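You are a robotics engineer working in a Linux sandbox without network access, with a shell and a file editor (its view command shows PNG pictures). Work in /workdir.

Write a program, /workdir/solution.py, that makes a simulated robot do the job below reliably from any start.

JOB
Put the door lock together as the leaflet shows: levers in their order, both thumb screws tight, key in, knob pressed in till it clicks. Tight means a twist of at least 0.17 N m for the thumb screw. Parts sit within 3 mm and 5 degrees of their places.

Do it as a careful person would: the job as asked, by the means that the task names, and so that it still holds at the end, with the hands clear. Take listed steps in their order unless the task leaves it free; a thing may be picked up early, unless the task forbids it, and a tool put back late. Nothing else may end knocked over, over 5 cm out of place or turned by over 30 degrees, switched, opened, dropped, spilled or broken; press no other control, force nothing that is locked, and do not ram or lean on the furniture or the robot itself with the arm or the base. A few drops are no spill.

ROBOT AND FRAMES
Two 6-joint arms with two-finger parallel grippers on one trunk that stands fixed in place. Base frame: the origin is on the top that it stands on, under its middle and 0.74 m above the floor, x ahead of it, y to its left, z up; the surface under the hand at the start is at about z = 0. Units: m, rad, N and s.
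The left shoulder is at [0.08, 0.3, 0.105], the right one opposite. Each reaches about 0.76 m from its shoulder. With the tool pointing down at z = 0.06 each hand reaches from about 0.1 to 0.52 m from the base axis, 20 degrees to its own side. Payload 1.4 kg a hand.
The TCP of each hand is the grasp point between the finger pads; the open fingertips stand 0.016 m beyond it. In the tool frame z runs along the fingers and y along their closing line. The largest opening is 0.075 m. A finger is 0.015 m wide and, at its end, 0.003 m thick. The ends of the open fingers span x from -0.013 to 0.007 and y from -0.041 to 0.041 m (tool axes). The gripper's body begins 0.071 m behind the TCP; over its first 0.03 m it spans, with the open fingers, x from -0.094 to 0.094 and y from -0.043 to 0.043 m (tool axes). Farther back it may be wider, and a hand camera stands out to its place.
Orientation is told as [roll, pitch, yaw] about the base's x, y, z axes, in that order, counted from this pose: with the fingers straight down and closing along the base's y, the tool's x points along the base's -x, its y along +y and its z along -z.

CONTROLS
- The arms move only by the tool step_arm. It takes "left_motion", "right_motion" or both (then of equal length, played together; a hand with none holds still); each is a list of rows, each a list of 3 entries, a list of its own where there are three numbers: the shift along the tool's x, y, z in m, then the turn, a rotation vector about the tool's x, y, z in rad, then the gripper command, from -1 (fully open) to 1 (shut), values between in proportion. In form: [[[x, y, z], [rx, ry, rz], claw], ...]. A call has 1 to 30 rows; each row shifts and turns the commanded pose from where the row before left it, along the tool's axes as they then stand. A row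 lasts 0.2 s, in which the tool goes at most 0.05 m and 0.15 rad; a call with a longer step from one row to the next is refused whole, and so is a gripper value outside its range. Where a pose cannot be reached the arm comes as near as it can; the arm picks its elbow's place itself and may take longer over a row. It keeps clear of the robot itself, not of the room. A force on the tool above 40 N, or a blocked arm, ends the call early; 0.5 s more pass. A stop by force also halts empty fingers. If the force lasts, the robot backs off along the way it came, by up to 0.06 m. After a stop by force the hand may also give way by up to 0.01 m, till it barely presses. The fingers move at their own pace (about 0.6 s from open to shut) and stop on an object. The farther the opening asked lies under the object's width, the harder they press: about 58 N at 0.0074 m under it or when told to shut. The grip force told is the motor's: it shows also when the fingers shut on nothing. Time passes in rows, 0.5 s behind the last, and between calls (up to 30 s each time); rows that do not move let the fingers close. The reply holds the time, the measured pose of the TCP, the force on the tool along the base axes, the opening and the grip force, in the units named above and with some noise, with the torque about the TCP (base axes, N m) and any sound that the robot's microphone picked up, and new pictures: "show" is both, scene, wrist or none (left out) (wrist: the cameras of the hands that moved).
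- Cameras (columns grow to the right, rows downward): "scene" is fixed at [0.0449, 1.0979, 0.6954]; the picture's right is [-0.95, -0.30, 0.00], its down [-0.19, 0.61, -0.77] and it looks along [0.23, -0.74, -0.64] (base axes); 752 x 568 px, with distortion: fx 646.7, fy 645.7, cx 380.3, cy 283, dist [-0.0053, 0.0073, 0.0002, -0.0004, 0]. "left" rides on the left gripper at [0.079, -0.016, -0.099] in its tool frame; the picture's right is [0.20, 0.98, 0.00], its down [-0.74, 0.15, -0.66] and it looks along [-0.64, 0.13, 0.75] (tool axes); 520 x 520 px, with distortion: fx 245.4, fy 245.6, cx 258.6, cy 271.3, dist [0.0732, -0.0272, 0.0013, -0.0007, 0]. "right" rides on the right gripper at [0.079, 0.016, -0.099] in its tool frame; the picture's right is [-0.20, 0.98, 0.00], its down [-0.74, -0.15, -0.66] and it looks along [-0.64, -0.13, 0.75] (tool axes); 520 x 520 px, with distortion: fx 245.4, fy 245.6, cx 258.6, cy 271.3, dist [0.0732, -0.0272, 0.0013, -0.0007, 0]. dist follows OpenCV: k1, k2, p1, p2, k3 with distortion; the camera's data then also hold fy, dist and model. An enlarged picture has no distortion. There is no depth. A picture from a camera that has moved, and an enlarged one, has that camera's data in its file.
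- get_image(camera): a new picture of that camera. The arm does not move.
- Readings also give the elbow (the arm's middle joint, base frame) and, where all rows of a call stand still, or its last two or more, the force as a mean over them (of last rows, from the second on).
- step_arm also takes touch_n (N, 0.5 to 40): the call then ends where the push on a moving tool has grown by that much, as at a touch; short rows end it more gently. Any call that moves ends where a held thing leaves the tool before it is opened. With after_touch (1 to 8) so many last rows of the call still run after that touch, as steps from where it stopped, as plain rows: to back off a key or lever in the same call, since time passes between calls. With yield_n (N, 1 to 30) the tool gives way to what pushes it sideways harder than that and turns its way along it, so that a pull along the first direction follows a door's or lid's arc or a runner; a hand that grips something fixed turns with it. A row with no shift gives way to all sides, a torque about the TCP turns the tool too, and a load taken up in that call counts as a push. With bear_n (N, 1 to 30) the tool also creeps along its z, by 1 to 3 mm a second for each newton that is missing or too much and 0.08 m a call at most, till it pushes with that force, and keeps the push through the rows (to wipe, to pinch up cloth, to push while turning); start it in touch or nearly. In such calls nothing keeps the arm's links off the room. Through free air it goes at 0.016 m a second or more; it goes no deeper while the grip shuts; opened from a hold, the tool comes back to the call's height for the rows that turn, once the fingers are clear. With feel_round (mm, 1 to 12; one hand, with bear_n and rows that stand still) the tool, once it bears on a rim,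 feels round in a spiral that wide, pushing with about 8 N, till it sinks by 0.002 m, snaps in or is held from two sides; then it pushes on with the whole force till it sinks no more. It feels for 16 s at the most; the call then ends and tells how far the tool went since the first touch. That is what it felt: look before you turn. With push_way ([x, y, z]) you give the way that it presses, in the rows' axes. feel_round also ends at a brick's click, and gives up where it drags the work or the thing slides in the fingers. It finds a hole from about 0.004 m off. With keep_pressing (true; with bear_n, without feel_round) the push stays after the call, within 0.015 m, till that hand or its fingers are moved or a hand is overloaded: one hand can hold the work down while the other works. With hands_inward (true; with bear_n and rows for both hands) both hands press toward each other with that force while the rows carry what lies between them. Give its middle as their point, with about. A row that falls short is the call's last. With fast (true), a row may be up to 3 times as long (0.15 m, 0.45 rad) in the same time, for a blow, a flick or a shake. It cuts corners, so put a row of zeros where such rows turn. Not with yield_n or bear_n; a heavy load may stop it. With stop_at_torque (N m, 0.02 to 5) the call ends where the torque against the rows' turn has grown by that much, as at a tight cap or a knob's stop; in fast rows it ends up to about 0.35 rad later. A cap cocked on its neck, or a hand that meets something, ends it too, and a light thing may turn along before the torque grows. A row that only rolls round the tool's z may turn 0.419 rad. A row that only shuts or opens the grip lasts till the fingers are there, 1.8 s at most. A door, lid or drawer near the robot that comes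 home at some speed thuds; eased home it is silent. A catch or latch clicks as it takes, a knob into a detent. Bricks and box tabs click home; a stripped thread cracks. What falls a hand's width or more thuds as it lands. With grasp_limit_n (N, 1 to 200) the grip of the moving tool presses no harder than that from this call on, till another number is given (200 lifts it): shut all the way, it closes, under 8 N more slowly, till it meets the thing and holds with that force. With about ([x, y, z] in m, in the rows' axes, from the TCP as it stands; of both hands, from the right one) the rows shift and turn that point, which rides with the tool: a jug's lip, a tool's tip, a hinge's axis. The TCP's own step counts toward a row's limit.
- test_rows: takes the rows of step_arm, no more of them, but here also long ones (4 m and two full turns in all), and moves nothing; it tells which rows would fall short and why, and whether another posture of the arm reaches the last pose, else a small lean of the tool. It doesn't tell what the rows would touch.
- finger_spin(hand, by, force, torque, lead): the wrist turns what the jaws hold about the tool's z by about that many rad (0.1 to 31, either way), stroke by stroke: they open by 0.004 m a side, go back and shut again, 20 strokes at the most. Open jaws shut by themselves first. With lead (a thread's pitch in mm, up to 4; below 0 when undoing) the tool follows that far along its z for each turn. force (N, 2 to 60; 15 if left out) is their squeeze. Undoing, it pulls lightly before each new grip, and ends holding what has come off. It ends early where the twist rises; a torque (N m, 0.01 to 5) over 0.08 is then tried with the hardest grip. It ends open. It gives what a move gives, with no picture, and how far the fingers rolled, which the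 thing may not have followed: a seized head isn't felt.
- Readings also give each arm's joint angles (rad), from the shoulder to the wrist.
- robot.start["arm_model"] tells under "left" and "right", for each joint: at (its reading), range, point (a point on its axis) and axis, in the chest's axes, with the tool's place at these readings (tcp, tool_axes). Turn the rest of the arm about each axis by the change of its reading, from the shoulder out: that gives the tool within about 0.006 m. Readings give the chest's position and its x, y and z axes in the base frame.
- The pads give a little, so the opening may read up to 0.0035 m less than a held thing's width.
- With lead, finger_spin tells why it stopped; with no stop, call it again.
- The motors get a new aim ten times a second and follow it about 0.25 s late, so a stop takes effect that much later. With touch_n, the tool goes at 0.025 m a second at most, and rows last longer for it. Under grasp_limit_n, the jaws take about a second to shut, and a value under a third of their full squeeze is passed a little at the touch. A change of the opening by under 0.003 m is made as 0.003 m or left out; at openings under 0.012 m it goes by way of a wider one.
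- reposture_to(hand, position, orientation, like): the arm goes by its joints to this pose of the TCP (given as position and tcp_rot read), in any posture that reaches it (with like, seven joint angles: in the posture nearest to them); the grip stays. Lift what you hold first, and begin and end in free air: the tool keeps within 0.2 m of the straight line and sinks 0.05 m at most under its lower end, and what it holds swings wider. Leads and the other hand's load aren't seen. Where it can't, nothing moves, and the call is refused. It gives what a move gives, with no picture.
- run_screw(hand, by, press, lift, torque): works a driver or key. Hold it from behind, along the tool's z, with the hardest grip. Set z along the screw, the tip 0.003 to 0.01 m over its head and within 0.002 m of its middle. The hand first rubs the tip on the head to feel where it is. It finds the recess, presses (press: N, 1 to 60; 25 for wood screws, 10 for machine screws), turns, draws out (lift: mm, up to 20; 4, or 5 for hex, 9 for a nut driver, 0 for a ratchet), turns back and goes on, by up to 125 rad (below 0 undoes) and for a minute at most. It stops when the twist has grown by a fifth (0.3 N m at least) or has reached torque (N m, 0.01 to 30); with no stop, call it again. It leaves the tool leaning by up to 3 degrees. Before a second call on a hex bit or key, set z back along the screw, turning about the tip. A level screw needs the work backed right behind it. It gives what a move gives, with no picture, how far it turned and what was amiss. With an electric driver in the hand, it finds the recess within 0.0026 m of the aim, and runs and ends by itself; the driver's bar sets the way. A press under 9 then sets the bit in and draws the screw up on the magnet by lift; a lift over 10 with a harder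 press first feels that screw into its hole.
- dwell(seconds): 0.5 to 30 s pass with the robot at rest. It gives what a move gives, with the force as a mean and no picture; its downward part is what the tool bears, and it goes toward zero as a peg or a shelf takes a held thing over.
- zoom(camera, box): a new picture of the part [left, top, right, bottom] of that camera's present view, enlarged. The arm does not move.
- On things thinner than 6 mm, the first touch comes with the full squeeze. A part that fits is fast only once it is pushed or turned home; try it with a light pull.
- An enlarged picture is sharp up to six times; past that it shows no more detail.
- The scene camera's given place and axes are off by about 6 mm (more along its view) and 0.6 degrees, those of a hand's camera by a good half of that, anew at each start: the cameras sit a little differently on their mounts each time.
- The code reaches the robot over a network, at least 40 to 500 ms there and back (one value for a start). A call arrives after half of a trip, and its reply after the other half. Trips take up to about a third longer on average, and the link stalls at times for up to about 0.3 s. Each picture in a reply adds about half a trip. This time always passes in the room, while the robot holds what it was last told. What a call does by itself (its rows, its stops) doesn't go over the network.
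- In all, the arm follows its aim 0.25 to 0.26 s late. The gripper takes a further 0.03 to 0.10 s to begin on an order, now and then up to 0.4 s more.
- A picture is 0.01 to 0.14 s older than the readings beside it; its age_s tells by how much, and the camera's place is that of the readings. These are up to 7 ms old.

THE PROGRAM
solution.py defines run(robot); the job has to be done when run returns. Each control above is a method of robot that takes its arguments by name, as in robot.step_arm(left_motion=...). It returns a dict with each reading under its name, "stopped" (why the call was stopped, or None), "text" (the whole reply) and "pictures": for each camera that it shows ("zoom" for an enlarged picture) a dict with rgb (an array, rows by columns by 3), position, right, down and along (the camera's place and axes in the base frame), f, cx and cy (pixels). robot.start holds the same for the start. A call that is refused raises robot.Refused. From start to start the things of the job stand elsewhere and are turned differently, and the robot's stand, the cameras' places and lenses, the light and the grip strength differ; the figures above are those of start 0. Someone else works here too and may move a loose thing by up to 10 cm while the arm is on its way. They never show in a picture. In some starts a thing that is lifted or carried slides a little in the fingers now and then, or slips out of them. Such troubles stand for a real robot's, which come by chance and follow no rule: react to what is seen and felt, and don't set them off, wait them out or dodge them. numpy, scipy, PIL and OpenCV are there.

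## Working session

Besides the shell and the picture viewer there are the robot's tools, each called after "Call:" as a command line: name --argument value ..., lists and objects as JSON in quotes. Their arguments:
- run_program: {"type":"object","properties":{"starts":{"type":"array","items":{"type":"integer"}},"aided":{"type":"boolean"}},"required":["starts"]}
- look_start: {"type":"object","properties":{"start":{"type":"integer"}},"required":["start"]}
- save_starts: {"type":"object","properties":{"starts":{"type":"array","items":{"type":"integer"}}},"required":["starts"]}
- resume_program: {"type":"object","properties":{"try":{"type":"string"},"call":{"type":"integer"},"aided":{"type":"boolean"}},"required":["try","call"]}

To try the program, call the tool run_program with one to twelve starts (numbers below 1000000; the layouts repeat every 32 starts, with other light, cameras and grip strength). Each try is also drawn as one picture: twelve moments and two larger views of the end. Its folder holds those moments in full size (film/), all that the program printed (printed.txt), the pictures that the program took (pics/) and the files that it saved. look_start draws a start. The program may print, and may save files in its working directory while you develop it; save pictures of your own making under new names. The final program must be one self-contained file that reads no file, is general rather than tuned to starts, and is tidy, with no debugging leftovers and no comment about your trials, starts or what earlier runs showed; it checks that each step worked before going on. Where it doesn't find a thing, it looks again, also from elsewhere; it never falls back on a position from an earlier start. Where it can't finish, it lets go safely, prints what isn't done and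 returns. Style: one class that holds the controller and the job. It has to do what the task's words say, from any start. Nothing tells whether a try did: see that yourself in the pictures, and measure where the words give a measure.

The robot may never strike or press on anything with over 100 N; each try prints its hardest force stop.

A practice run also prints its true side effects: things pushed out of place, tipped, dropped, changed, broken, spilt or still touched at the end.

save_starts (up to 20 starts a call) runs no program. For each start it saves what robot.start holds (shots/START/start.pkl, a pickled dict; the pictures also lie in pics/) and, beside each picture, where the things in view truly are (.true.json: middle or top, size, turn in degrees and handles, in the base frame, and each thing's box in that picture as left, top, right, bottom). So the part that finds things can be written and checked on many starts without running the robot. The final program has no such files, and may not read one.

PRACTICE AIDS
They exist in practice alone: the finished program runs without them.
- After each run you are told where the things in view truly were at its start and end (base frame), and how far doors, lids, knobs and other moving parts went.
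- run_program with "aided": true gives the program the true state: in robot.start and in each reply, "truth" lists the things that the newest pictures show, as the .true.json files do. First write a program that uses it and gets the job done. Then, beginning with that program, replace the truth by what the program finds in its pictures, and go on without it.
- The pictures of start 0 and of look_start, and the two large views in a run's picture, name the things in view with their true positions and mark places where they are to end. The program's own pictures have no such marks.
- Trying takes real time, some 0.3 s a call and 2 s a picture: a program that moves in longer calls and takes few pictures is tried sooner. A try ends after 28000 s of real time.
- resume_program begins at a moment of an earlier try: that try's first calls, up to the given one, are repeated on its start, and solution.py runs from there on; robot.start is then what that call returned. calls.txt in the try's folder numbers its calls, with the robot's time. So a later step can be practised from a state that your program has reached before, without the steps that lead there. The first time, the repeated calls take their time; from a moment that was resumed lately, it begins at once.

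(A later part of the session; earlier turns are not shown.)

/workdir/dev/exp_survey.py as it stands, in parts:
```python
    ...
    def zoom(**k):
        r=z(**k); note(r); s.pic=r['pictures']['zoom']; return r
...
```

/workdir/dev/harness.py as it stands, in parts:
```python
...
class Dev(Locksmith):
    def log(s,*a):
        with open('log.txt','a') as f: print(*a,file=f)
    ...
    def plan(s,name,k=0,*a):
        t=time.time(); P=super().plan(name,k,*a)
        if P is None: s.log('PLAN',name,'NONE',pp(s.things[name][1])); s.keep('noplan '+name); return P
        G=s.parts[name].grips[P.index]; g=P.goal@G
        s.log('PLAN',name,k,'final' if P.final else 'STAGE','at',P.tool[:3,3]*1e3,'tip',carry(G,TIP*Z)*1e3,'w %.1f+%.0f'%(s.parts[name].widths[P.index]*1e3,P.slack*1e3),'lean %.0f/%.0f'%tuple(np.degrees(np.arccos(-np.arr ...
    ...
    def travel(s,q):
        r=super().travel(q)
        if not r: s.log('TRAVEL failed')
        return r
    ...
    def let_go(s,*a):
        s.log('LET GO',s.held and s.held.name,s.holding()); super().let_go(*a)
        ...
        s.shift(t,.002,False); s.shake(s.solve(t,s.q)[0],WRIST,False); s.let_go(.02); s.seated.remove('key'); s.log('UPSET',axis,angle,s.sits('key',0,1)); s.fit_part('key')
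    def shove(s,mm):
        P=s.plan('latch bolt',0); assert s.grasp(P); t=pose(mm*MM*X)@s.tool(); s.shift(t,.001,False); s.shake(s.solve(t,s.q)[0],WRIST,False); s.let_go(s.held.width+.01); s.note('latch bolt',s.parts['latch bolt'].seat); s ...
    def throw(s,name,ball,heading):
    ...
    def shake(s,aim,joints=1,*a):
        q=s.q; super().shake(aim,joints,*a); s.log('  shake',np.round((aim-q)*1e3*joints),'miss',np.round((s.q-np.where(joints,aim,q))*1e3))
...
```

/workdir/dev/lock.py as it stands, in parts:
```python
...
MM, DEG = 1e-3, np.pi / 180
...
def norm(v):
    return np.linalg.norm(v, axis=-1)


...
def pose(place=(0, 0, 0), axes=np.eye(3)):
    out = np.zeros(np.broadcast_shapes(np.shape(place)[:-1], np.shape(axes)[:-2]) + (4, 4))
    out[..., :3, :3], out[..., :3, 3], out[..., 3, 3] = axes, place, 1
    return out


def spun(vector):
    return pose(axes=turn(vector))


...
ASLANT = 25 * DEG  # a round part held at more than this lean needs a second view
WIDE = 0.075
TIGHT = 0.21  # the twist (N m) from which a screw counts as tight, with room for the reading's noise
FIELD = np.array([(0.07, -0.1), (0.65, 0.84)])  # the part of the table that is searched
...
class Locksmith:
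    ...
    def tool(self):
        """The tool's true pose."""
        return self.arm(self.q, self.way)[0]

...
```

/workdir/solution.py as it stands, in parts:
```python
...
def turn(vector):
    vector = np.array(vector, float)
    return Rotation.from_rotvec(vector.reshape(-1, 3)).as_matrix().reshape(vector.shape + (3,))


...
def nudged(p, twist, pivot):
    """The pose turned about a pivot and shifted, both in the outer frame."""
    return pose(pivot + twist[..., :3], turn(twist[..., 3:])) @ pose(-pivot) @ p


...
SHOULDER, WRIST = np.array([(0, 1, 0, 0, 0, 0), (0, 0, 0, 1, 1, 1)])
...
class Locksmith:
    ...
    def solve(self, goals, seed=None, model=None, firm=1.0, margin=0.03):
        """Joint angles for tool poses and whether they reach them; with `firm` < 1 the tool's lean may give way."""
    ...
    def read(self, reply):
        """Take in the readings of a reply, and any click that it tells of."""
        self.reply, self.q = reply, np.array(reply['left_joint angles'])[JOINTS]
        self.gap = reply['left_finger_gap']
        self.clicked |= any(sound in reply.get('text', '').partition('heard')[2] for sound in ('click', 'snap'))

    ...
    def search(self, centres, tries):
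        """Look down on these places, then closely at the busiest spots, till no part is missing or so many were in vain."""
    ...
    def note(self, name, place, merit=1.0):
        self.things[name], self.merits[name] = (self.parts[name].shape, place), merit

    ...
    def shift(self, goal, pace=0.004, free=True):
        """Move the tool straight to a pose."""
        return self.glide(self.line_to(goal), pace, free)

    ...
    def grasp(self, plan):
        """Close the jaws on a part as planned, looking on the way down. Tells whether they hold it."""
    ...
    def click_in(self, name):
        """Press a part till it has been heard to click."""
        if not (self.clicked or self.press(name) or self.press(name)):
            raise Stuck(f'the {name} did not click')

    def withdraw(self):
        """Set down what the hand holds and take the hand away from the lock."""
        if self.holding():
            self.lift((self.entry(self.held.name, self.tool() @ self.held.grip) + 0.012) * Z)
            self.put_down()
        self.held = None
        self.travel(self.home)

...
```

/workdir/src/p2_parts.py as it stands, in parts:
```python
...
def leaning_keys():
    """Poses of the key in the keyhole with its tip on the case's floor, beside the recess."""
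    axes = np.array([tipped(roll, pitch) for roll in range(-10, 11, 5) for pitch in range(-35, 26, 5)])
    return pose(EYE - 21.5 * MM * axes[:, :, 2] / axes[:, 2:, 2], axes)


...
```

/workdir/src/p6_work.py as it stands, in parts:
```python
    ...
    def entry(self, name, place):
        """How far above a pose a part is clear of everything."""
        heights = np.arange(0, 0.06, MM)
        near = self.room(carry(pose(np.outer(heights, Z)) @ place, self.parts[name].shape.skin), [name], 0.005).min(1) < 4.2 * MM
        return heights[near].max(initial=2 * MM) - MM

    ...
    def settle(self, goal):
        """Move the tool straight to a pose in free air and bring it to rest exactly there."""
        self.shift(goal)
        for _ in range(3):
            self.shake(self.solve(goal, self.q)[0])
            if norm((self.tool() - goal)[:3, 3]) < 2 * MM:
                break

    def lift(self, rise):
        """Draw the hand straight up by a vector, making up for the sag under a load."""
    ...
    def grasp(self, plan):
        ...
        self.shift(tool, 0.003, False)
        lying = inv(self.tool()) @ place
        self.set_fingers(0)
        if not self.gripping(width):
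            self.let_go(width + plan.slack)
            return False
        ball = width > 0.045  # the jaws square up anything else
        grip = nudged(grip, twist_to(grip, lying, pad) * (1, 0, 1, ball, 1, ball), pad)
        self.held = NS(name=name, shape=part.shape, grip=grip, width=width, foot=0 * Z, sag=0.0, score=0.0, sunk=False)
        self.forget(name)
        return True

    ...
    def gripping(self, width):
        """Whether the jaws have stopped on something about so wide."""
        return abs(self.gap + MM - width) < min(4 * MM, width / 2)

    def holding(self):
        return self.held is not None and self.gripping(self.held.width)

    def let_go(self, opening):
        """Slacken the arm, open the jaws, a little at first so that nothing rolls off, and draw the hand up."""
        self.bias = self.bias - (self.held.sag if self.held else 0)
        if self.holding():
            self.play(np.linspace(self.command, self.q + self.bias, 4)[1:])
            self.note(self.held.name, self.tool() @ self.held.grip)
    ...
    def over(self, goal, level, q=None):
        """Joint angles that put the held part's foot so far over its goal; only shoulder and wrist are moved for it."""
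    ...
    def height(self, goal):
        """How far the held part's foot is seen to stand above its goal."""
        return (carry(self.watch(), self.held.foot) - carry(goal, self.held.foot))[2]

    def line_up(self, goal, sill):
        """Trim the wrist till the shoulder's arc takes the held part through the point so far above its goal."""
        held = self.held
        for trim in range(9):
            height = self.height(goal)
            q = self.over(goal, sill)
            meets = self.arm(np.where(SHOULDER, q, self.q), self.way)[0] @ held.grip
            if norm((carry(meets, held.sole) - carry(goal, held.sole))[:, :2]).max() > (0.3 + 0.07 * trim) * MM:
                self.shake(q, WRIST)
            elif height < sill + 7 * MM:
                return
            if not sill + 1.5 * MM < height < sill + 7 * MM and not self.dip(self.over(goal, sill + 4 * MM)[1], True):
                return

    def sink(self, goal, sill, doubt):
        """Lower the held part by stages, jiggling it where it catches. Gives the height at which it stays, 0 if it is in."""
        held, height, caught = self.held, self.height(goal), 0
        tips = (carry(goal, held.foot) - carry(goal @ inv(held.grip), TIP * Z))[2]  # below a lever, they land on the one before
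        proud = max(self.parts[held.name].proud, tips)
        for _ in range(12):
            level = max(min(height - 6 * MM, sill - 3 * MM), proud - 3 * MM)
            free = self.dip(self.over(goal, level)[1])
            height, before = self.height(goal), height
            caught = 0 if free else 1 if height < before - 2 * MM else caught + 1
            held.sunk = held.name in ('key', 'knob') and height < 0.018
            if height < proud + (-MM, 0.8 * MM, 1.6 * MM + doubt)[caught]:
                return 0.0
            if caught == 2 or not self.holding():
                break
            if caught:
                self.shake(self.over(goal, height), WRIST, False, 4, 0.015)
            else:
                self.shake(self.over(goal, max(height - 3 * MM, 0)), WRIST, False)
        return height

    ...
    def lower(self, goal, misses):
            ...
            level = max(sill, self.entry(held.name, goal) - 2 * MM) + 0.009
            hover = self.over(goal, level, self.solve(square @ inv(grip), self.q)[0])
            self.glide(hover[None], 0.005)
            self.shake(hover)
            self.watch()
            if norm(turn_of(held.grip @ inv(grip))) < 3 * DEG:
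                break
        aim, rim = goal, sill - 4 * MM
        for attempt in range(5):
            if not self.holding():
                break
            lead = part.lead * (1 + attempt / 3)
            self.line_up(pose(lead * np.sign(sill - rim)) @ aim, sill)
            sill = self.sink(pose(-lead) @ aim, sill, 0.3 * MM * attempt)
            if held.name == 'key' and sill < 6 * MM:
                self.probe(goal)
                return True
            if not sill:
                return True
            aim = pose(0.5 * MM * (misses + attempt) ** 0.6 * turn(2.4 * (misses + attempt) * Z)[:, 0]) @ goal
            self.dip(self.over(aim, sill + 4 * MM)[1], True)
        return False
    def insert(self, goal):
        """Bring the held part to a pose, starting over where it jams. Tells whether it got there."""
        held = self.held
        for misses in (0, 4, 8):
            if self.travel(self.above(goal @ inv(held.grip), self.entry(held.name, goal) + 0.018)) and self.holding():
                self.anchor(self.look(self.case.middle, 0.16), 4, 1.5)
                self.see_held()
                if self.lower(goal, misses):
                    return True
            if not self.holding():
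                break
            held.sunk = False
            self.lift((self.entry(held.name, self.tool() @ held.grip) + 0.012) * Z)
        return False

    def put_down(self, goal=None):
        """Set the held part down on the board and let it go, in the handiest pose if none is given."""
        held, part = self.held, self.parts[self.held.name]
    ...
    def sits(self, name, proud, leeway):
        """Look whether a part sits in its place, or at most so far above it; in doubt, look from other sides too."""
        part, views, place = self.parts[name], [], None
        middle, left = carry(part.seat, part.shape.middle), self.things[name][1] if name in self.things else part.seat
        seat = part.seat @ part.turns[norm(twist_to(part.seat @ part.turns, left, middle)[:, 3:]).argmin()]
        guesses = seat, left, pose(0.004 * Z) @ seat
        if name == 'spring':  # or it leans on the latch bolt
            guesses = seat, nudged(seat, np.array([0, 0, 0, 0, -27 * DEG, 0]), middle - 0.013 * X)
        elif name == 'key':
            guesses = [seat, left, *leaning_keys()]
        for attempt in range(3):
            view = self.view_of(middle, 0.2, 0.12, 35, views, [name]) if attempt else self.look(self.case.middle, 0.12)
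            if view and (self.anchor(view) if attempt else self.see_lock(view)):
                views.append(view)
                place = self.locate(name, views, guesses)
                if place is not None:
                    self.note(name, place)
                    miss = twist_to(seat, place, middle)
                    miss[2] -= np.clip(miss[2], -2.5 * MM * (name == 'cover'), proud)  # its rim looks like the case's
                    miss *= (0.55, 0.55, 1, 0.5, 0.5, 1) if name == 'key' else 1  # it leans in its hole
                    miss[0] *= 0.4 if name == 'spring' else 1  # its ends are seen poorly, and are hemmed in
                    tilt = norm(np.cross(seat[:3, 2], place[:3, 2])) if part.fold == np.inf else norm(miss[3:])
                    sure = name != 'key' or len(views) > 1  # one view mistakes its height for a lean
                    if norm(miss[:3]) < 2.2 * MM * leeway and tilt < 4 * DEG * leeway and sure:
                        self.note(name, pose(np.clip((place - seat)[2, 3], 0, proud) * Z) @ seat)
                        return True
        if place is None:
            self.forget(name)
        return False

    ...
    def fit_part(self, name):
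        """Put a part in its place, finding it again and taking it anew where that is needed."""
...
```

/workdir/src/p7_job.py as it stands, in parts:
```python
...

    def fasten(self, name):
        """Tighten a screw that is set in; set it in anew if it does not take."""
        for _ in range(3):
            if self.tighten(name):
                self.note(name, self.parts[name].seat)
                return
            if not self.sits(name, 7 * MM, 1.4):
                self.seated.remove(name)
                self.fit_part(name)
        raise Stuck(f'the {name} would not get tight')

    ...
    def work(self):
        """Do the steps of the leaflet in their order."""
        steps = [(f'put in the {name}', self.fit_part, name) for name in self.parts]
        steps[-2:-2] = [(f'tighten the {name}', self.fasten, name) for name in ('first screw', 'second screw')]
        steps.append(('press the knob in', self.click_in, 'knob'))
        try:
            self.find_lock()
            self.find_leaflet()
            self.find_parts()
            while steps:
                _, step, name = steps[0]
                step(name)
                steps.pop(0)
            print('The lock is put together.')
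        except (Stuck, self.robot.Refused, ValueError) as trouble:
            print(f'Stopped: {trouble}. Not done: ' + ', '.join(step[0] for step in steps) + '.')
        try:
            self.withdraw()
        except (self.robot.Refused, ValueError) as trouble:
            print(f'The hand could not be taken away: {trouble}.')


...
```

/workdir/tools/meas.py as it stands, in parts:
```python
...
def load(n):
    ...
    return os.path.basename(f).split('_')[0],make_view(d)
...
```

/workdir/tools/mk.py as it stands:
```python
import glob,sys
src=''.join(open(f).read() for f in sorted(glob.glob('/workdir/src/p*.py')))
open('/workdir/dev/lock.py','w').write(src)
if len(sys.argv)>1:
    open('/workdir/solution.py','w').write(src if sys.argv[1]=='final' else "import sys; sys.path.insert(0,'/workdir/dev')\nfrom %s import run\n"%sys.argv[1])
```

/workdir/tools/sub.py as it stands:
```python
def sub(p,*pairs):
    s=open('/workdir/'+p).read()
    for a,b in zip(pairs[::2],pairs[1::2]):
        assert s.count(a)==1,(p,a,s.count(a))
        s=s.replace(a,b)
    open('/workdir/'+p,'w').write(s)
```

View /workdir/view/m.jpg

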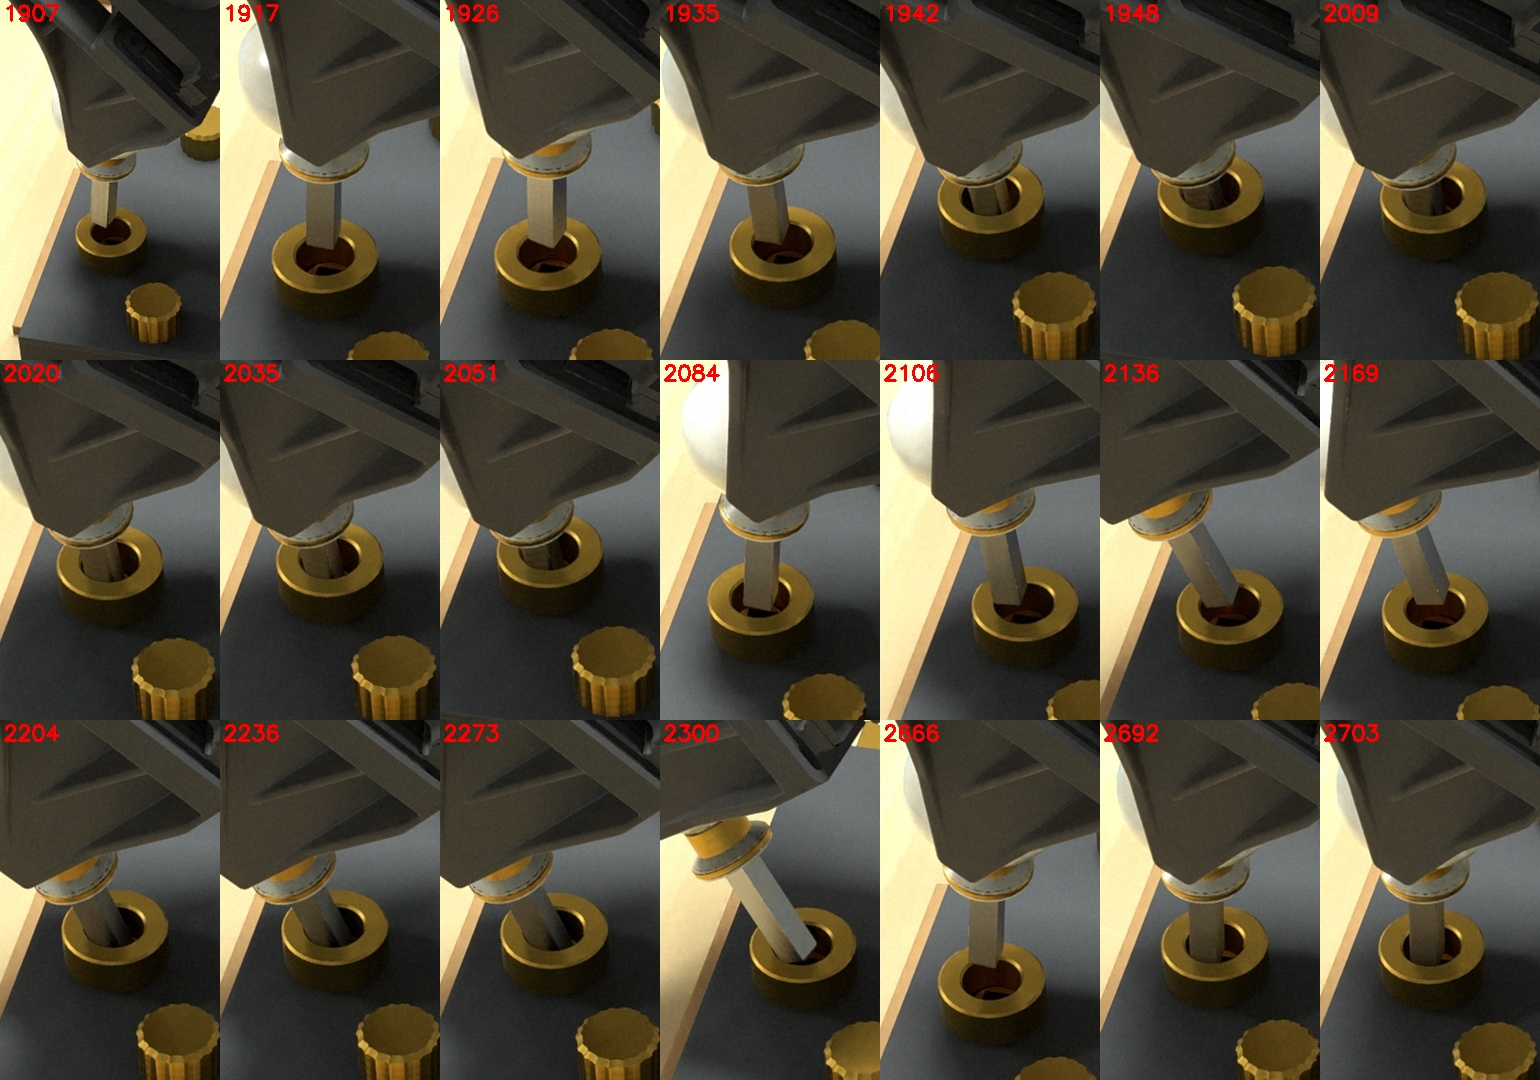

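```bash
cd /workdir && sed -n 47,94p dev/harness.py | cut -c1-330; grep -h -i "grip\|held" runs/040_start135/log.txt | head -12 | cut -c1-200
```

```text
    def look(s,*a):
        s.v=super().look(*a); return s.v
    def examine(s,spot):
        b=set(s.things); t=time.time(); super().examine(spot); s.log('examine',spot[:2]*1e3,'->',[(n,pp(s.things[n][1]).round()) for n in set(s.things)-b],'%.0fs'%(time.time()-t))
    def identify(s,views,spot):
        os.makedirs('id',exist_ok=True); s.idn=getattr(s,'idn',0)+1
        pickle.dump(dict(views=[(v.rgb,v.f,v.centre,v.pose) for v in views],spot=spot,things={n:p for n,(_,p) in s.things.items()},merits=s.merits,seated=s.seated,gap=s.gap,flaws=s.flaws,stand=s.stand,board=s.fixed[1][1],truth=s.robot.truth),open('id/%04d_%d.pkl'%(s.robot.n,s.idn),'wb'))
        F=super().identify(views,spot); seen=[]
        for f in F:
            if f.name not in [a for a,_ in seen]: seen.append((f.name,round(float(f.merit),2)))
        s.log('  id',s.robot.n,seen[:3])
        for k,v in enumerate(views): s.ov(v,[(s.parts[F[0].name].shape,F[0].pose)] if F else [],'id%d_%d'%(s.idn,k))
        return F
    def plan(s,name,k=0,*a):
        t=time.time(); P=super().plan(name,k,*a)
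        if P is None: s.log('PLAN',name,'NONE',pp(s.things[name][1])); s.keep('noplan '+name); return P
        G=s.parts[name].grips[P.index]; g=P.goal@G
        s.log('PLAN',name,k,'final' if P.final else 'STAGE','at',P.tool[:3,3]*1e3,'tip',carry(G,TIP*Z)*1e3,'w %.1f+%.0f'%(s.parts[name].widths[P.index]*1e3,P.slack*1e3),'lean %.0f/%.0f'%tuple(np.degrees(np.arccos(-np.array([P.tool[2,2],g[2,2]]).clip(-1,1)))),'goal',pp(P.goal).round(),'%.0fs'%(time.time()-t)); return P
    def fit_part(s,name): super().fit_part(name); s.keep(name)
    def fasten(s,name): super().fasten(name); s.keep('tight '+name)
    def find_leaflet(s): super().find_leaflet(); s.log('LEAFLET',pp(s.bounds[-1][1]),s.bounds[-1][1] is not LEAFLET); s.ov(s.v,[s.bounds[-1]],'leaflet')
    def find_lock(s): super().find_lock(); s.keep('lock')
    def find_parts(s,near=None):
        s.log('FIND',s.missing() if s.things else 'all'); super().find_parts(near); s.log('FOUND; missing',s.missing()); s.keep('found' if near is None else 'refound')
    def travel(s,q):
        r=super().travel(q)
        if not r: s.log('TRAVEL failed')
        return r
    def resight(s,view,name,expected,prior,others):
        f=super().resight(view,name,expected,prior,others); sh=s.parts[name].shape; d=twist_to(expected,f.pose,carry(expected,sh.middle))
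        who=traceback.extract_stack()[-2].name
        s.log('  %s %d %s score %.2f n %d'%(who,s.robot.n,name,f.score,f.count),d[:3]*1e3,np.degrees(d[3:]))
        if who!='see_grip' or prior[0][0]>1: s.ov(view,[(sh,f.pose)],who,others)
        return f
    def watch(s):
        l=s.local; p=super().watch(); h=s.held; P=s.parts[h.name]; g=getattr(s,'goal',P.seat); d=twist_to(g,p,carry(g,P.shape.middle*(1,1,h.name=='spring')))
        s.log('  WATCH %d off'%s.robot.n,d[:3]*1e3,np.degrees(d[3:]),'L',twist_to(l,s.local,p[:3,3])[:3]*1e3,s.true(h.name) if h.name=='knob' else '')
        s.ov(s.v,[(h.shape,p)]+s.lock(),'watch'); return p
    def insert(s,goal):
        s.goal=goal; r=super().insert(goal); s.log('INSERT ->',r); return r
    def locate(s,name,views,G):
        p=super().locate(name,views,G); P=s.parts[name]
        if p is None: s.log('  locate none'); s.ov(views[-1],[(P.shape,G[0])],'locate'); return p
        d=twist_to(G[0],p,carry(G[0],P.shape.middle)); s.log('  locate',s.robot.n,len(views),d[:3]*1e3,np.degrees(d[3:])); s.ov(views[-1],[(P.shape,p)]+s.lock(),'locate'); return p
    def sits(s,name,*a):
        r=super().sits(name,*a); s.log('SITS',name,r,s.true(name)); return r
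    def true(s,name):
        return [(t['centre'],t.get('yaw'),t.get('tilt')) for t in s.robot.last.get('truth',[]) if NAMES.get(t['name'],'').split()[-1:]==name.split()[-1:] and ('lever' not in name or NAMES[t['name']]==name)]
  see_grip 125 latch bolt score 0.49 n 309 [-1.1  0.  -0.3] [-0.7  0.2 -0.4]
  see_grip 128 latch bolt score 0.45 n 314 [ 0.2  0.  -0.3] [-0.   0.2  0. ]
  see_grip 129 latch bolt score 0.48 n 315 [ 0.1  0.1 -0.1] [-0.   0.1 -0.1]
  see_grip 132 latch bolt score 0.46 n 315 [-0.4 -0.1  0.2] [-0.5 -0.4  0.4]
  see_grip 134 latch bolt score 0.46 n 316 [ 0.1  0.  -0.1] [ 0.   0.  -0.1]
  see_grip 136 latch bolt score 0.46 n 314 [-0.  0.  0.] [-0. -0. -0.]
  see_grip 137 latch bolt score 0.45 n 314 [-0.  -0.1 -0. ] [0.1 0.  0. ]
  see_grip 140 latch bolt score 0.46 n 318 [-0.4  0.1  0.5] [-0.2 -0.3  0.2]
  see_grip 145 latch bolt score 0.45 n 316 [-0.6  0.2  0.5] [-0.7  0.3 -0.1]
  see_grip 148 latch bolt score 0.43 n 316 [-0.3  0.2  0.5] [ 0.1 -0.3 -0.1]
  dip 17 -> 7 HELD lag 36
  see_grip 152 latch bolt score 0.42 n 317 [-0.1  0.1  0.1] [-0.  -0.2 -0.1]
```

```bash
cd /workdir && python - <<'EOF'
import glob,re,numpy as np,collections
out=collections.defaultdict(list)
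for f in sorted(glob.glob('runs/03[6-9]*/log.txt')+glob.glob('runs/040*/log.txt')):
    name=None; steps={}
    for l in open(f):
        if l.startswith('PLAN'): name=re.match(r'PLAN (.*?) (\d|NONE)',l)[1]; steps={}
        m=re.match(r'  see_grip (\d+) .* score ([\d.]+) n \d+ \[.*?\] \[(.*?)\]',l)
        if m:
            k=(m[1],'g'); sc=float(m[2])
            if sc>.25 and (k not in steps or sc>1.2*steps[k][0]): steps[k]=(sc,np.array(m[3].split(),float))
        m=re.match(r'  locate (\d+) \d \[.*?\] \[(.*?)\]',l)
        if m: steps[(m[1],'l')]=(1,np.array(m[2].split(),float)*(1,1,0))
        if l.startswith('INSERT') and steps:
            g=np.cumsum([v[1] for k,v in steps.items() if k[1]=='g'] or [np.zeros(3)],0); L=np.cumsum([v[1] for k,v in steps.items() if k[1]=='l'] or [np.zeros(3)],0)
            out[name].append('%.0f%s%s'%(np.abs(g[:,1]).max(),'+%.0f'%np.linalg.norm(L,axis=1).max() if L.any() else '','' if 'True' in l else '!'))
for k,v in out.items(): print(k,' '.join(v))
EOF
```

```text
latch bolt 3 0 2 1 1 1 0 0 1 0 0 1 0 1
follower 1 4 1 0 8 0 2 1 1 1 1 0 0 1
spring 5 3 2 1 5 1 3 8 3 0 0
dead bolt 1 1 1 2 1 2 1 1 1 1 1 0 2 0
brass lever 1 0 1 1 1 1 3 1 0 0 1 1 2 1
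copper lever 0 4 1 0 0 1 1 1 0 1 0 1 1 1
blue lever 1 2 1 1 1 1 0 1 0 1 0 0 0 1
cover 2 0 0 4 1 0 1 0 3 1 1 0 2 0
first screw 1 2 1 0 0 1 1 1 2 1 0 1 1 1
second screw 1 1 0 0 0 1 2 1 0 1 1 1 1 0
key 3 3 1 3 2 1 1 1 1 1 3 2 3 1
knob 7+25 1+4 0+5 0+3 4+31 1+3 1+2 0+4 0+2 2+2 2+4 2+2 1+7 2+2
```

```bash
cd /workdir && python - <<'EOF'
import glob,json,os,numpy as np
M=np.array([[0.20,0.98,0],[-0.74,0.15,-0.66],[-0.64,0.13,0.75]])
for run,t0,t1,st in (('048_start159',1890,2715,6),):
    R='/workdir/runs/'+run
    C=[l.split() for l in open(R+'/calls.txt')]; Z=[float(c[1]) for c in C if c[3]=='zoom']
    P=sorted(glob.glob(R+'/pics/*zoom.json'),key=lambda f:int(os.path.basename(f).split('_')[0])); o=[]
    for t,f in zip(Z,P):
        d=json.load(open(f))
        if t0<t<t1 and d['position'][2]<.6:
            T=np.array([d['right'],d['down'],d['along']]).T@M
            o.append('%d: %.0f° %.0fmm'%(t,np.degrees(np.arccos(-T[2,2])),1e3*np.linalg.norm(np.array(d['position'])-(.289,.257,.08))))
    print(' | '.join(o[::st]))
EOF
for f in runs/036_start65 runs/038_start106 runs/038_start109; do echo $f; awk '/^PLAN knob/{p=1} p' $f/log.txt | grep "PLAN\|locate\|see_grip\|WATCH\|INSERT" | sed 's/\[(.*//' | cut -c1-110 | grep -v WATCH | awk '{printf "%s;", $0}' | tr -s ' ' | cut -c1-2300; echo; done
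```

```text
1900: 39° 117mm | 1933: 42° 97mm | 1960: 39° 86mm | 1976: 39° 86mm | 1994: 39° 84mm | 2013: 40° 87mm | 2034: 39° 86mm | 2059: 39° 84mm | 2078: 44° 106mm | 2112: 51° 74mm | 2140: 50° 71mm | 2173: 54° 76mm | 2198: 49° 64mm | 2220: 50° 65mm | 2240: 49° 62mm | 2262: 50° 62mm | 2285: 51° 57mm | 2314: 54° 41mm | 2347: 51° 20mm | 2381: 49° 25mm | 2409: 97° 53mm | 2442: 89° 28mm | 2472: 90° 32mm | 2500: 93° 17mm | 2538: 88° 37mm | 2570: 38° 226mm | 2606: 28° 422mm | 2654: 37° 118mm | 2680: 41° 95mm | 2703: 40° 95mm
runs/036_start65
PLAN knob 0 final at [-434.3 -38.5 19. ] tip [ 2.7 7.5 62.9] w 46.0+14 lean 28/63 goal [-20. 26. 6. 0; see_grip 1012 knob score 0.37 n 366 [-0.4 0.2 1.4] [-0.8 3.3 2.5]; see_grip 1012 knob score 0.36 n 340 [-0.5 0.2 1.4] [-0.1 3.3 2.7]; locate none; locate 1017 1 [-2.1 -2.6 0.1] [-6. 3.7 18.8]; locate 1021 2 [-0.2 -2.1 0.6] [ -7.4 1.4 -16.2]; locate 1025 2 [-1.3 0.8 -1.5] [ 0.6 0.1 -0.9]; locate 1027 2 [0. 0.1 0. ] [-0. 0.1 -0. ]; locate 1031 2 [ 0.6 -0.6 1.6] [ 0.8 0.7 -0.1]; locate 1034 2 [ 0.1 -0.1 -0.3] [-0.7 -0.5 -0. ]; locate 1037 2 [ 0.2 0. -0.2] [0. 0.1 0.2]; locate 1040 2 [-0.2 0. 0.2] [0.2 0.2 0.1]; locate 1042 2 [-0. 0. -0.] [0.2 0.1 0.2]; locate 1045 2 [0.4 1.4 0.9] [ 1.1 -0.2 -1.8]; see_grip 1169 knob score 0.36 n 374 [ 3.1 -0.6 -3.1] [-1. -1. 1.5]; see_grip 1169 knob score 0.36 n 374 [ 3.1 -0.6 -3.2] [-1.1 -1.1 1.5]; locate 1173 2 [-0.4 2.3 0.4] [-4.7 -0.5 -1.3]; locate 1177 2 [-0.6 -3.6 0.3] [ 0.4 0.7 -0.5]; locate 1179 2 [ 0. 0. -0.] [-0. 0.2 -0.3]; locate 1183 2 [1.7 2.3 0.4] [0.2 0. 0.3]; locate 1187 2 [0.1 0.6 0.3] [0.3 0.5 0.9]; locate 1189 2 [ 0.3 -0.2 -0.3] [-0. 0.1 -0.6]; locate 1193 2 [-0.1 -0.6 -0.1] [ 1. 1.5 -1.4]; locate 1198 2 [-0.3 -0.5 0.1] [-1.2 -0.1 0. ]; locate 1201 2 [ 0.4 -1.4 -1.6] [-1.9 0.1 -0.5]; locate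 1204 2 [-0.5 0.1 0.3] [-1.3 -1.1 -0.7]; locate 1207 2 [-2.4 -3.2 -0.5] [ 1.4 -0.3 0.7]; locate none; locate 1210 1 [2.7 3.3 1. ] [ 0.7 0.8 -18.2]; locate 1213 2 [-0.9 1.1 0.1] [-5.3 2.2 16.1]; locate 1216 2 [-0.2 0.3 0.7] [ 1.3 0.4 -0.5]; locate 1220 2 [ 0.3 -0.1 -1.2] [-2. -1.1 0.3]; locate 1223 2 [0.3 0.3 0.6] [ 0. 0.3 -1.6]; locate 1226 2 [-0.2 -0.2 -0.2] [-0. -0.1 0.4]; locate 1228 2 [ 0.1 0.1 -0. ] [ 0.1 0.2 -0.1]; locate 1231 2 [-0.5 0.9 1.1] [2. 0.3 0.4]; locate 1236 2 [0.3 1.9 0.2] [0.5 0.8 1.4]; see_grip 1337 knob score 0.45 n 361 [2.8 0.7 2. ] [-2.2 -9.4 4.1]; locate 1341 2 [1.2 2.8 0.7] [ 0.8 -1.8 -0.4]; locate 1343 2 [-0. -0.1 -0.1] [0.1 0.3 0.4]; locate 1347 2 [-0.3 -0.7 0.2] [0.7 0.7 0.3]; locate 1350 2 [0. 0.1 0. ] [0.1 0.3 0.3]; locate 1353 2 [-0.1 -0.1 -0.1] [-0.4 -0.4 0.1]; locate 1356 2 [-0.1 0.1 0. ] [-0.3 -0.1 0.5]; locate 1360 2 [ 0.1 -0.1 -0. ] [0.2 0.3 0.6]; locate 1362 2 [-0.1 -0. -0. ] [0.2 0.1 0.8]; locate 1368 2 [-0.3 -0.6 0.2] [0.8 1.2 0.3]; locate 1373 2 [-0. -0. -0.] [-0. 0.1 -0.2]; locate 137

runs/038_start106
PLAN knob 0 STAGE at [-352.4 -41.3 28.3] tip [ 8.4 1.5 64.2] w 46.0+10 lean 11/10 goal [-335. -100. 4. ; see_grip 955 knob score 0.56 n 169 [-1.6 -0.5 0.8] [ 0.7 -0.1 1.7];PLAN knob 0 final at [-276.6 -65.9 30.6] tip [-5.3 -0. 59.7] w 46.0+14 lean 37/36 goal [-20. 26. 6. -0; see_grip 981 knob score 0.58 n 349 [ 0.1 0.1 -0.2] [-0.6 -0.5 -2.8]; locate 986 1 [ 0.1 -0.4 0.2] [-0.4 -0. -0.1]; locate 988 1 [0. 0.2 0. ] [0.9 0. 0.1]; locate none; locate 993 1 [-0. -0.4 0. ] [-1. 0.1 0. ]; locate none; locate 996 1 [-0.1 -1.3 0.2] [-1.6 0.1 0. ]; locate none; locate 1000 1 [-0.1 0.4 -0.3] [-0.5 -0.1 0. ]; locate none; locate 1003 1 [ 0. -0.6 0.3] [0. 0. 0.]; locate none; locate 1006 1 [-0. 0. -0.1] [-0.1 0. -0. ]; locate none; locate 1009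 1 [ 0. 0.2 -0.1] [-0.1 0. -0.1]; locate none; locate 1012 1 [ 0. -0. 0.] [ 0.1 -0.1 0.1]; locate none; locate 1015 1 [0. 0. 0.] [ 0. 0. -0.1]; locate none; locate 1018 1 [-0. 0.1 -0.1] [-0. 0. 0.]; locate none; locate 1021 1 [ 0. -0.1 0.1] [ 0. -0. 0.]; locate none; locate 1024 1 [ 0. -0.1 0.1] [ 0.1 0. -0.1]; locate none; locate 1028 1 [-0. 0.5 -0.3] [ 0.2 -0. 0.1]; locate none; locate 1031 1 [ 0. 0.2 -0.1] [-0.4 -0. 0. ]; locate none; locate 1034 1 [-0. -0.4 0.2] [-0.5 -0.1 0.1]; locate none; locate 1040 1 [-0. 0.4 -0.2] [ 0.6 -0. -0.2]; locate none; locate 1044 1 [-0. -0.3 -0.1] [-1. 0.1 -0.1]; locate none; locate 1048 1 [ 0. -0.1 -0. ] [-0.3 0.1 -0.2]; locate none; locate 1051 1 [-0.1 -0.3 0.1] [-0.1 -0. -0.1]; locate none; locate 1054 1 [-0. 0. 0.] [ 0.1 0. -0.1]; locate none; locate 1057 1 [ 0. -0.2 0.1] [-0.2 -0. -0. ]; locate none; locate 1060 1 [-0. -0.1 -0.1] [-1. -0.1 -0.1]; locate none; locate 1063 1 [ 0. -0.2 0.1] [-0.1 0. -0.1]; locate none; locate 1066 1 [-0. 0. 0.] [0. 0. 0.1]; locate none; locate 1069 1 [-0. 0.1 -0.1] [0.2 0. 0. ]; locate none; locate 1071 1 [-0. -0.1 0.1] [ 0.2 -0. -0.2]; locate none; locate 1075 1 [-0. 1.1 -0.4] [2.9 0.2 0.4]; locate none; locate 1080 1 [ 0. 0.7 -0.2] [ 2.3 0.1 -0. ]; locate none; locate 1083 1 [-0.1 -2.2 0.4] [-5.7 -0. -0.1]; locate none; locate 1087 1 [ 0. 0.3 -0. ] [ 0.1 -0. 0. ]; locate none; locate 1090 1 [-0. -1. 0.4] [-0.9 0. 0.1]; locate none; locate 1092 1 [ 0. 0.1 -0.1] [0.1 0. 0. ]; locate none; locate 1096 1 [-0. 0.7 -0.3] [-0.1 -0.1 -0. ]; locate none; locate 1100 1 [ 

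runs/038_start109
PLAN knob 0 STAGE at [-310.1 1.6 25.8] tip [ 3. 0. 25.5] w 9.0+14 lean 7/8 goal [-335. -100. 4. -1; see_grip 930 knob score 0.55 n 224 [0.3 0.3 0.7] [-2.3 0.8 0.3];PLAN knob 0 final at [-276.1 -65.9 30.7] tip [-5.3 -0. 59.7] w 46.0+14 lean 37/36 goal [-20. 26. 6. -0; see_grip 957 knob score 0.54 n 349 [ 0. 0.2 -0.5] [-0.7 1.4 -1.8]; locate 962 2 [ 0.3 1.9 -0.5] [ 1.7 1.4 -9.9]; locate 966 2 [ 0.1 -0.3 0.2] [ 0.4 -0.1 0.5]; locate 968 2 [ 0. 0.1 -0.1] [-0. -0.1 0.6]; locate 972 2 [ 0. -0. 0.1] [ 0.5 -1.3 -0.6]; locate 975 2 [-0.1 0.1 0. ] [ 0.2 -0.8 -0.3]; locate 978 2 [ 0. 0. -0.] [-0.3 0.6 0.5]; locate 980 2 [ 0. 0. -0.] [-0. 0. 0.2]; locate 983 2 [ 0.1 -0. -0. ] [-0.1 0.2 -0.5]; locate 987 2 [-0.1 -0.1 -0.1] [-0. -0.1 -0.1];INSERT -> True; locate 999 1 [ 0.3 -1.3 2.3] [-0.4 -0.2 0. ];
```

```bash
cd /workdir && rm -rf src_v2 && cp -r src src_v2 && python - <<'EOF'
import sys; sys.path.insert(0,'tools')
from sub import sub
sub('src/p4_control.py' if __import__('os').path.exists('src/p4_control.py') else __import__('glob').glob('src/p4*.py')[0],
'''WIDE = 0.075
''','''SWING = 18 * DEG  # a part that has swung this far in the jaws is set down and taken anew
WIDE = 0.075
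''')
sub('src/p6_work.py',
'''        self.held = NS(name=name, shape=part.shape, grip=grip, width=width, foot=0 * Z, sag=0.0, score=0.0, sunk=False)
''','''        self.held = NS(name=name, shape=part.shape, grip=grip, axis=grip[:3, 2], width=width,
                       foot=0 * Z, sag=0.0, score=0.0, sunk=False)
''',
'''        return self.held is not None and self.gripping(self.held.width)

''','''        return self.held is not None and self.gripping(self.held.width)

    def holding_fast(self):
        """Whether the part still sits in the jaws about as it was taken."""
        return self.holding() and self.held.grip[:3, 2] @ self.held.axis > np.cos(SWING)

''',
'''            height = self.height(goal)
            q = self.over(goal, sill)
''','''            height = self.height(goal)
            if not self.holding_fast():
                return
            q = self.over(goal, sill)
''',
'''            if caught == 2 or not self.holding():
''','''            if caught == 2 or not self.holding_fast():
''',
'''        for _ in range(3):
            grip = held.grip
''','''        for _ in range(3):
            if not self.holding_fast():
                return False
            grip = held.grip
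''',
'''        for attempt in range(5):
            if not self.holding():
                break
            lead = part.lead * (1 + attempt / 3)
            self.line_up(pose(lead * np.sign(sill - rim)) @ aim, sill)
''','''        for attempt in range(5):
            lead = part.lead * (1 + attempt / 3)
            self.line_up(pose(lead * np.sign(sill - rim)) @ aim, sill)
            if not self.holding_fast():
                break
''',
'''            self.lift((self.entry(held.name, self.tool() @ held.grip) + 0.012) * Z)
        return False
''','''            self.lift((self.entry(held.name, self.tool() @ held.grip) + 0.012) * Z)
            if held.name == 'knob' or not self.holding_fast():  # a jam swings the knob's ball in the jaws
                break
        return False
''',
'''            guesses = [seat, left, *leaning_keys()]
''','''            guesses = [seat, left, *leaning_keys(), *seat @ spun(np.outer((-50, -30, -15, 15, 30, 50), Z) * DEG)]
''')
sub('src/p7_job.py',
'''            if not self.sits(name, 7 * MM, 1.4):
                self.seated.remove(name)
                self.fit_part(name)
        raise''','''            self.recheck(name, 7 * MM)
        raise''',
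'''    def fasten(self, name):
''','''    def recheck(self, name, proud=0.0):
        """Look whether a part still sits in its place, and put it right if it does not."""
        if not self.sits(name, proud, 1.4):
            self.seated.remove(name)
            self.fit_part(name)

    def fasten(self, name):
''',
'''        steps.append(('press the knob in', self.click_in, 'knob'))
''','''        steps += [('press the knob in', self.click_in, 'knob'), ('check the key', self.recheck, 'key')]
''')
EOF
grep -n "proud" src/p2_parts.py | head; grep -n "checkpoint" runs/040_start137/log.txt | tail -4; ls runs/040_start137/*.pkl | tail -20 | tr '\n' ' '
```

```text
144:def make_part(solids, seat, sill, rests, grips, fold=1, hue=None, level=False, clear=0.3, proud=0, lead=0):
147:    seat: its place; sill: how far above that it enters its closest fit; proud: how far it stands out when merely set in;
156:    return NS(shape=shape, seat=pose(np.array(seat) * MM), sill=sill * MM, proud=proud * MM, lead=lead * MM * X,
178:                                         level=True, clear=0.19, proud=2, lead=2.5)
189:        parts[name + ' lever'] = make_part(lever_solids(belly, notch), (-14, -22, z), 26 - z, flat, grips, hue=hue, proud=1)
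198:                                hue=38, clear=0.27, proud=4.7)
205:    parts['knob'] = make_part(knob_solids(), (*SPINDLE, 6), 26, [(0, 73), (0, 88), (0, 0)], grips, 4, proud=4)
999:== checkpoint tight first screw call 684 t 1372 real 2215 {'step': 1682, 'zoom': 187, 'repo': 1}
1092:== checkpoint tight second screw call 761 t 1636 real 2876 {'step': 2340, 'zoom': 188, 'repo': 1}
1181:== checkpoint key call 818 t 1712 real 3010 {'step': 2452, 'zoom': 204, 'repo': 2}
1333:== checkpoint knob call 920 t 1872 real 3281 {'step': 2668, 'zoom': 240, 'repo': 2}
runs/040_start137/ck_blue_lever.pkl runs/040_start137/ck_brass_lever.pkl runs/040_start137/ck_copper_lever.pkl runs/040_start137/ck_cover.pkl runs/040_start137/ck_dead_bolt.pkl runs/040_start137/ck_first_screw.pkl runs/040_start137/ck_follower.pkl runs/040_start137/ck_found.pkl runs/040_start137/ck_key.pkl runs/040_start137/ck_knob.pkl runs/040_start137/ck_latch_bolt.pkl runs/040_start137/ck_lock.pkl runs/040_start137/ck_refound.pkl runs/040_start137/ck_second_screw.pkl runs/040_start137/ck_spring.pkl runs/040_start137/ck_tight_first_screw.pkl runs/040_start137/ck_tight_second_screw.pkl 
```

```bash
cd /workdir && python - <<'EOF'
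import sys; sys.path.insert(0,'tools')
from sub import sub
sub('dev/harness.py','''    def shove(s,mm):
''','''    def twist(s,angle):
        P=s.plan('key',0,True); assert s.grasp(P); seat=s.parts['key'].seat
        t=nudged(s.tool(),np.r_[0*Z,Z*angle*DEG],seat[:3,3]); s.shift(t,.002,False); s.shake(s.solve(t,s.q)[0],WRIST,False); s.let_go(.02); s.note('key',seat); s.log('TWISTED',angle); s.travel(s.home)
    def line_up(s,goal,sill):
        super().line_up(goal,sill)
        if getattr(s,'fake',0): s.fake=0; s.held.axis=turn(Y*.5)@s.held.axis; s.log('FAKE SWING')
    def shove(s,mm):
''')
EOF
cat > dev/cfg.json <<'EOF'
{"ck":"/workdir/runs/040_start137/ck_key.pkl","parts":["s.fake=1","knob","s.click_in('knob')","s.log('RECHECK')","s.recheck('key')","s.twist(22)","s.recheck('key')","s.twist(-18)","s.recheck('key')","s.withdraw()"]}
EOF
python tools/mk.py exp && python -c "
import sys; sys.path.insert(0,'dev'); import exp"
```

```text
(no output)
```

Call:
resume_program --try "040_start137" --call 818 --aided true

```text
start 137: the program ran to its end; ended at 2290 s after 337 calls; force stops 0; side effects: none; picture: runs/049_start137/film.png
truly, at the start (base frame, m): latch bolt middle [0.435, 0.495, 0.022], turned -90.0 degrees; spindle follower middle [0.145, 0.472, 0.014], turned -124.0 degrees; coil spring middle [0.439, 0.285, 0.018], turned 49.0 degrees; dead bolt middle [0.25, 0.475, 0.022], turned -16.0 degrees; brass lock lever middle [0.31, 0.064, 0.023], turned -90.0 degrees; copper lock lever middle [0.2, 0.064, 0.023], turned -90.0 degrees; blued lock lever middle [0.255, 0.064, 0.023], turned -90.0 degrees; lock cover middle [0.425, 0.035, 0.03], turned -90.0 degrees; door key middle [0.205, 0.198, 0.05], turned -90.0 degrees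; thumb screw middle [0.452, 0.395, 0.025], turned 52.0 degrees; thumb screw middle [0.19, 0.543, 0.025], turned -105.0 degrees; door knob middle [0.311, 0.662, 0.02], turned -88.0 degrees; lock case middle [0.33, 0.25, 0.026], turned -90.0 degrees; lock parts board middle [0.33, 0.25, 0.026], turned -90.0 degrees; door lock leaflet middle [0.608, 0.495, 0.133], turned -91.0 degrees; striped cloth middle [0.626, -0.116, 0.026], its own corners [[0.558, -0.107, 0.001], [0.621, -0.235, 0.001], [0.604, -0.209, 0.057], [0.653, 0.046, 0.001]], 18% lying open
truly, at the end (base frame, m): latch bolt middle [0.357, 0.226, 0.029], turned -90.0 degrees; coil spring middle [0.356, 0.309, 0.025], turned -89.0 degrees; dead bolt middle [0.308, 0.223, 0.029], turned -90.0 degrees; brass lock lever middle [0.308, 0.265, 0.025], turned -90.0 degrees; lock cover middle [0.331, 0.25, 0.045], turned -90.0 degrees; door key middle [0.289, 0.258, 0.053], turned -90.0 degrees; thumb screw middle [0.328, 0.308, 0.043], turned 16.0 degrees; thumb screw middle [0.332, 0.198, 0.044], turned 125.0 degrees; door knob middle [0.356, 0.27, 0.059], turned 179.0 degrees; lock case middle [0.33, 0.25, 0.026], turned -90.0 degrees; lock parts board middle [0.33, 0.25, 0.026], turned -90.0 degrees; door lock leaflet middle [0.608, 0.495, 0.133], turned -91.0 degrees; striped cloth middle [0.626, -0.116, 0.026], its own corners [[0.558, -0.107, 0.001], [0.621, -0.235, 0.001], [0.604, -0.209, 0.057], [0.653, 0.046, 0.001]], 18% lying open
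12 1155 1263
```

```bash
cd /workdir; python tools/mk.py final; grep "PLAN\|INSERT\|SITS\|FAKE\|TWIST\|RECHECK\|STRAIGHTEN\|LET GO\|PROBE\|checkpoint\|Traceback\|TAKE\|heard" runs/049_start137/log.txt | cut -c1-200; awk '/^RECHECK/{p=1} p' runs/049_start137/log.txt | grep "locate" | cut -c1-100
```

```text
PLAN knob 0 STAGE at [-440.7  -19.9   18.4] tip [ 9.  0. 67.] w 46.0+14 lean 5/17 goal [-280.  -45.    4.   75.   43. -101.] 5s
TAKE -> True gap 45.0
LET GO knob True
PLAN knob 0 final at [-314.8 -103.5   31.2] tip [ 5.3  0.  59.7] w 46.0+14 lean 37/36 goal [-20.  26.   6.   0.   0.  90.] 2s
TAKE -> True gap 44.8
FAKE SWING
INSERT -> False
LET GO knob True
PLAN knob 1 final at [-277.6  -64.1   31.3] tip [ 6.4  0.  60.6] w 46.0+14 lean 28/45 goal [-20.  26.   6.   0.   0.  90.] 2s
TAKE -> True gap 44.8
INSERT -> True
LET GO knob True
SITS knob True [([0.357, 0.27, 0.06], 179.0, 0)]
== checkpoint knob call 995 t 1985 real 512 {'step': 398, 'zoom': 78, 'repo': 2}
   [1009] step 4  z114.4 F[ 0.6 -1.1 21.4] T-0.06 gap12.2 g0  heard: snap
RECHECK
SITS key True [([0.289, 0.257, 0.053], -91.0, 2)]
PLAN key 0 final at [ -5.5 -41.   74. ] tip [ 0.  0. 54.] w 4.8+14 lean 0/0 goal [ -6. -41.   4.   0.   0.   0.] 0s
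LET GO key True
TWISTED 22
SITS key False [([0.288, 0.257, 0.053], -70.0, 5)]
PLAN key 0 final at [ -8.6 -44.9  75.2] tip [ 0.  0. 54.] w 4.8+14 lean 5/0 goal [ -6. -41.   4.   0.   0.   0.] 0s
PROBE None
PROBE done [([0.29, 0.255, 0.053], -90.0, 1)]
STRAIGHTEN -> True
LET GO key True
SITS key True [([0.289, 0.258, 0.053], -90.0, 3)]
== checkpoint key call 1061 t 2123 real 792 {'step': 640, 'zoom': 94, 'repo': 2}
PLAN key 0 final at [ -5.5 -41.   74. ] tip [ 0.  0. 54.] w 4.8+14 lean 0/0 goal [ -6. -41.   4.   0.   0.   0.] 0s
LET GO key True
TWISTED -18
SITS key False [([0.29, 0.257, 0.053], -108.0, 3)]
PLAN key 0 final at [-13.2 -34.9  75.2] tip [ 0.  0. 54.] w 4.8+14 lean 12/0 goal [ -6. -41.   4.   0.   0.   0.] 0s
PROBE None
PROBE done [([0.29, 0.254, 0.056], -90.0, 5)]
STRAIGHTEN -> True
LET GO key True
SITS key True [([0.289, 0.258, 0.053], -90.0, 4)]
== checkpoint key call 1154 t 2284 real 1262 {'step': 1070, 'zoom': 117, 'repo': 2}
  locate 1012 1 [-1.3 -0.7  1.2] [ 0.7 -2.  -0.6]
  locate 1014 2 [-1.4 -0.8  1.3] [ 0.6 -1.9 -0.7]
  locate 1034 1 [-4.3  1.1  0.6] [ -6.4 -20.   -2.5]
  locate 1036 2 [-5.   0.  -5.7] [ -7.9 -30.3   1.1]
  locate 1038 3 [-1.2 -2.1  1.3] [ 2.6 -3.8 21.6]
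  locate 1058 1 [ 1.9 -0.3 -4. ] [ 1.6 -5.6 -1.3]
  locate 1060 2 [-1.9 -0.8  0.7] [ 1.8 -2.6 -0.7]
  locate none
  locate 1082 2 [-2.1  1.3  2.5] [-7.7 -9.3 -6.6]
  locate 1084 3 [-2.8  1.6  1.9] [-7.5 -9.1 -7. ]
  locate 1151 1 [3.9 2.  1.4] [-1.2 11.   9.5]
  locate 1153 2 [-2.1  0.4 -1. ] [ 0.6 -4.6 -1. ]
```

```bash
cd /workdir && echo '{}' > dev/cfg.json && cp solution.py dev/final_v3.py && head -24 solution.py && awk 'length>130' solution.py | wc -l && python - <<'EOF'
import ast,re,collections
s=open('/workdir/solution.py').read(); t=ast.parse(s)
names=[n.name for n in ast.walk(t) if isinstance(n,(ast.FunctionDef,ast.ClassDef))]
names+=[x.id for n in t.body if isinstance(n,ast.Assign) for g in n.targets for x in ast.walk(g) if isinstance(x,ast.Name)]
names+=[(a.asname or a.name) for n in t.body if isinstance(n,(ast.Import,ast.ImportFrom)) for a in n.names]
print('unused:',[n for n in names if len(re.findall(r'\b%s\b'%re.escape(n),s))<2])
print([l.strip() for l in s.splitlines() if re.search(r'open\(|pickle|truth|imwrite|/workdir|print\(',l)])
EOF
diff dev/final_v2.py solution.py | grep -c '^[<>]'
```

```text
"""Puts the door lock together with the left arm, guided by its hand camera.

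Things are found by fitting their known edges to the pictures. The lock case is the frame of reference
(origin under its middle, x toward the bolt ends, z up); each sight of it also corrects the arm's model.
"""
from functools import lru_cache
from types import SimpleNamespace as NS

import cv2
import numpy as np
from scipy import ndimage
from scipy.spatial import cKDTree
from scipy.spatial.transform import Rotation

MM, DEG = 1e-3, np.pi / 180
X, Y, Z = np.eye(3)


# ---------------------------------------------------------------- poses

def unit(v):
    v = np.asarray(v, float)
    return v / np.maximum(np.linalg.norm(v, axis=-1, keepdims=True), 1e-12)

0
unused: ['run', '__init__']
["print('The lock is put together.')", "print(f'Stopped: {trouble}. Not done: ' + ', '.join(step[0] for step in steps) + '.')", "print(f'The hand could not be taken away: {trouble}.')"]
34
```

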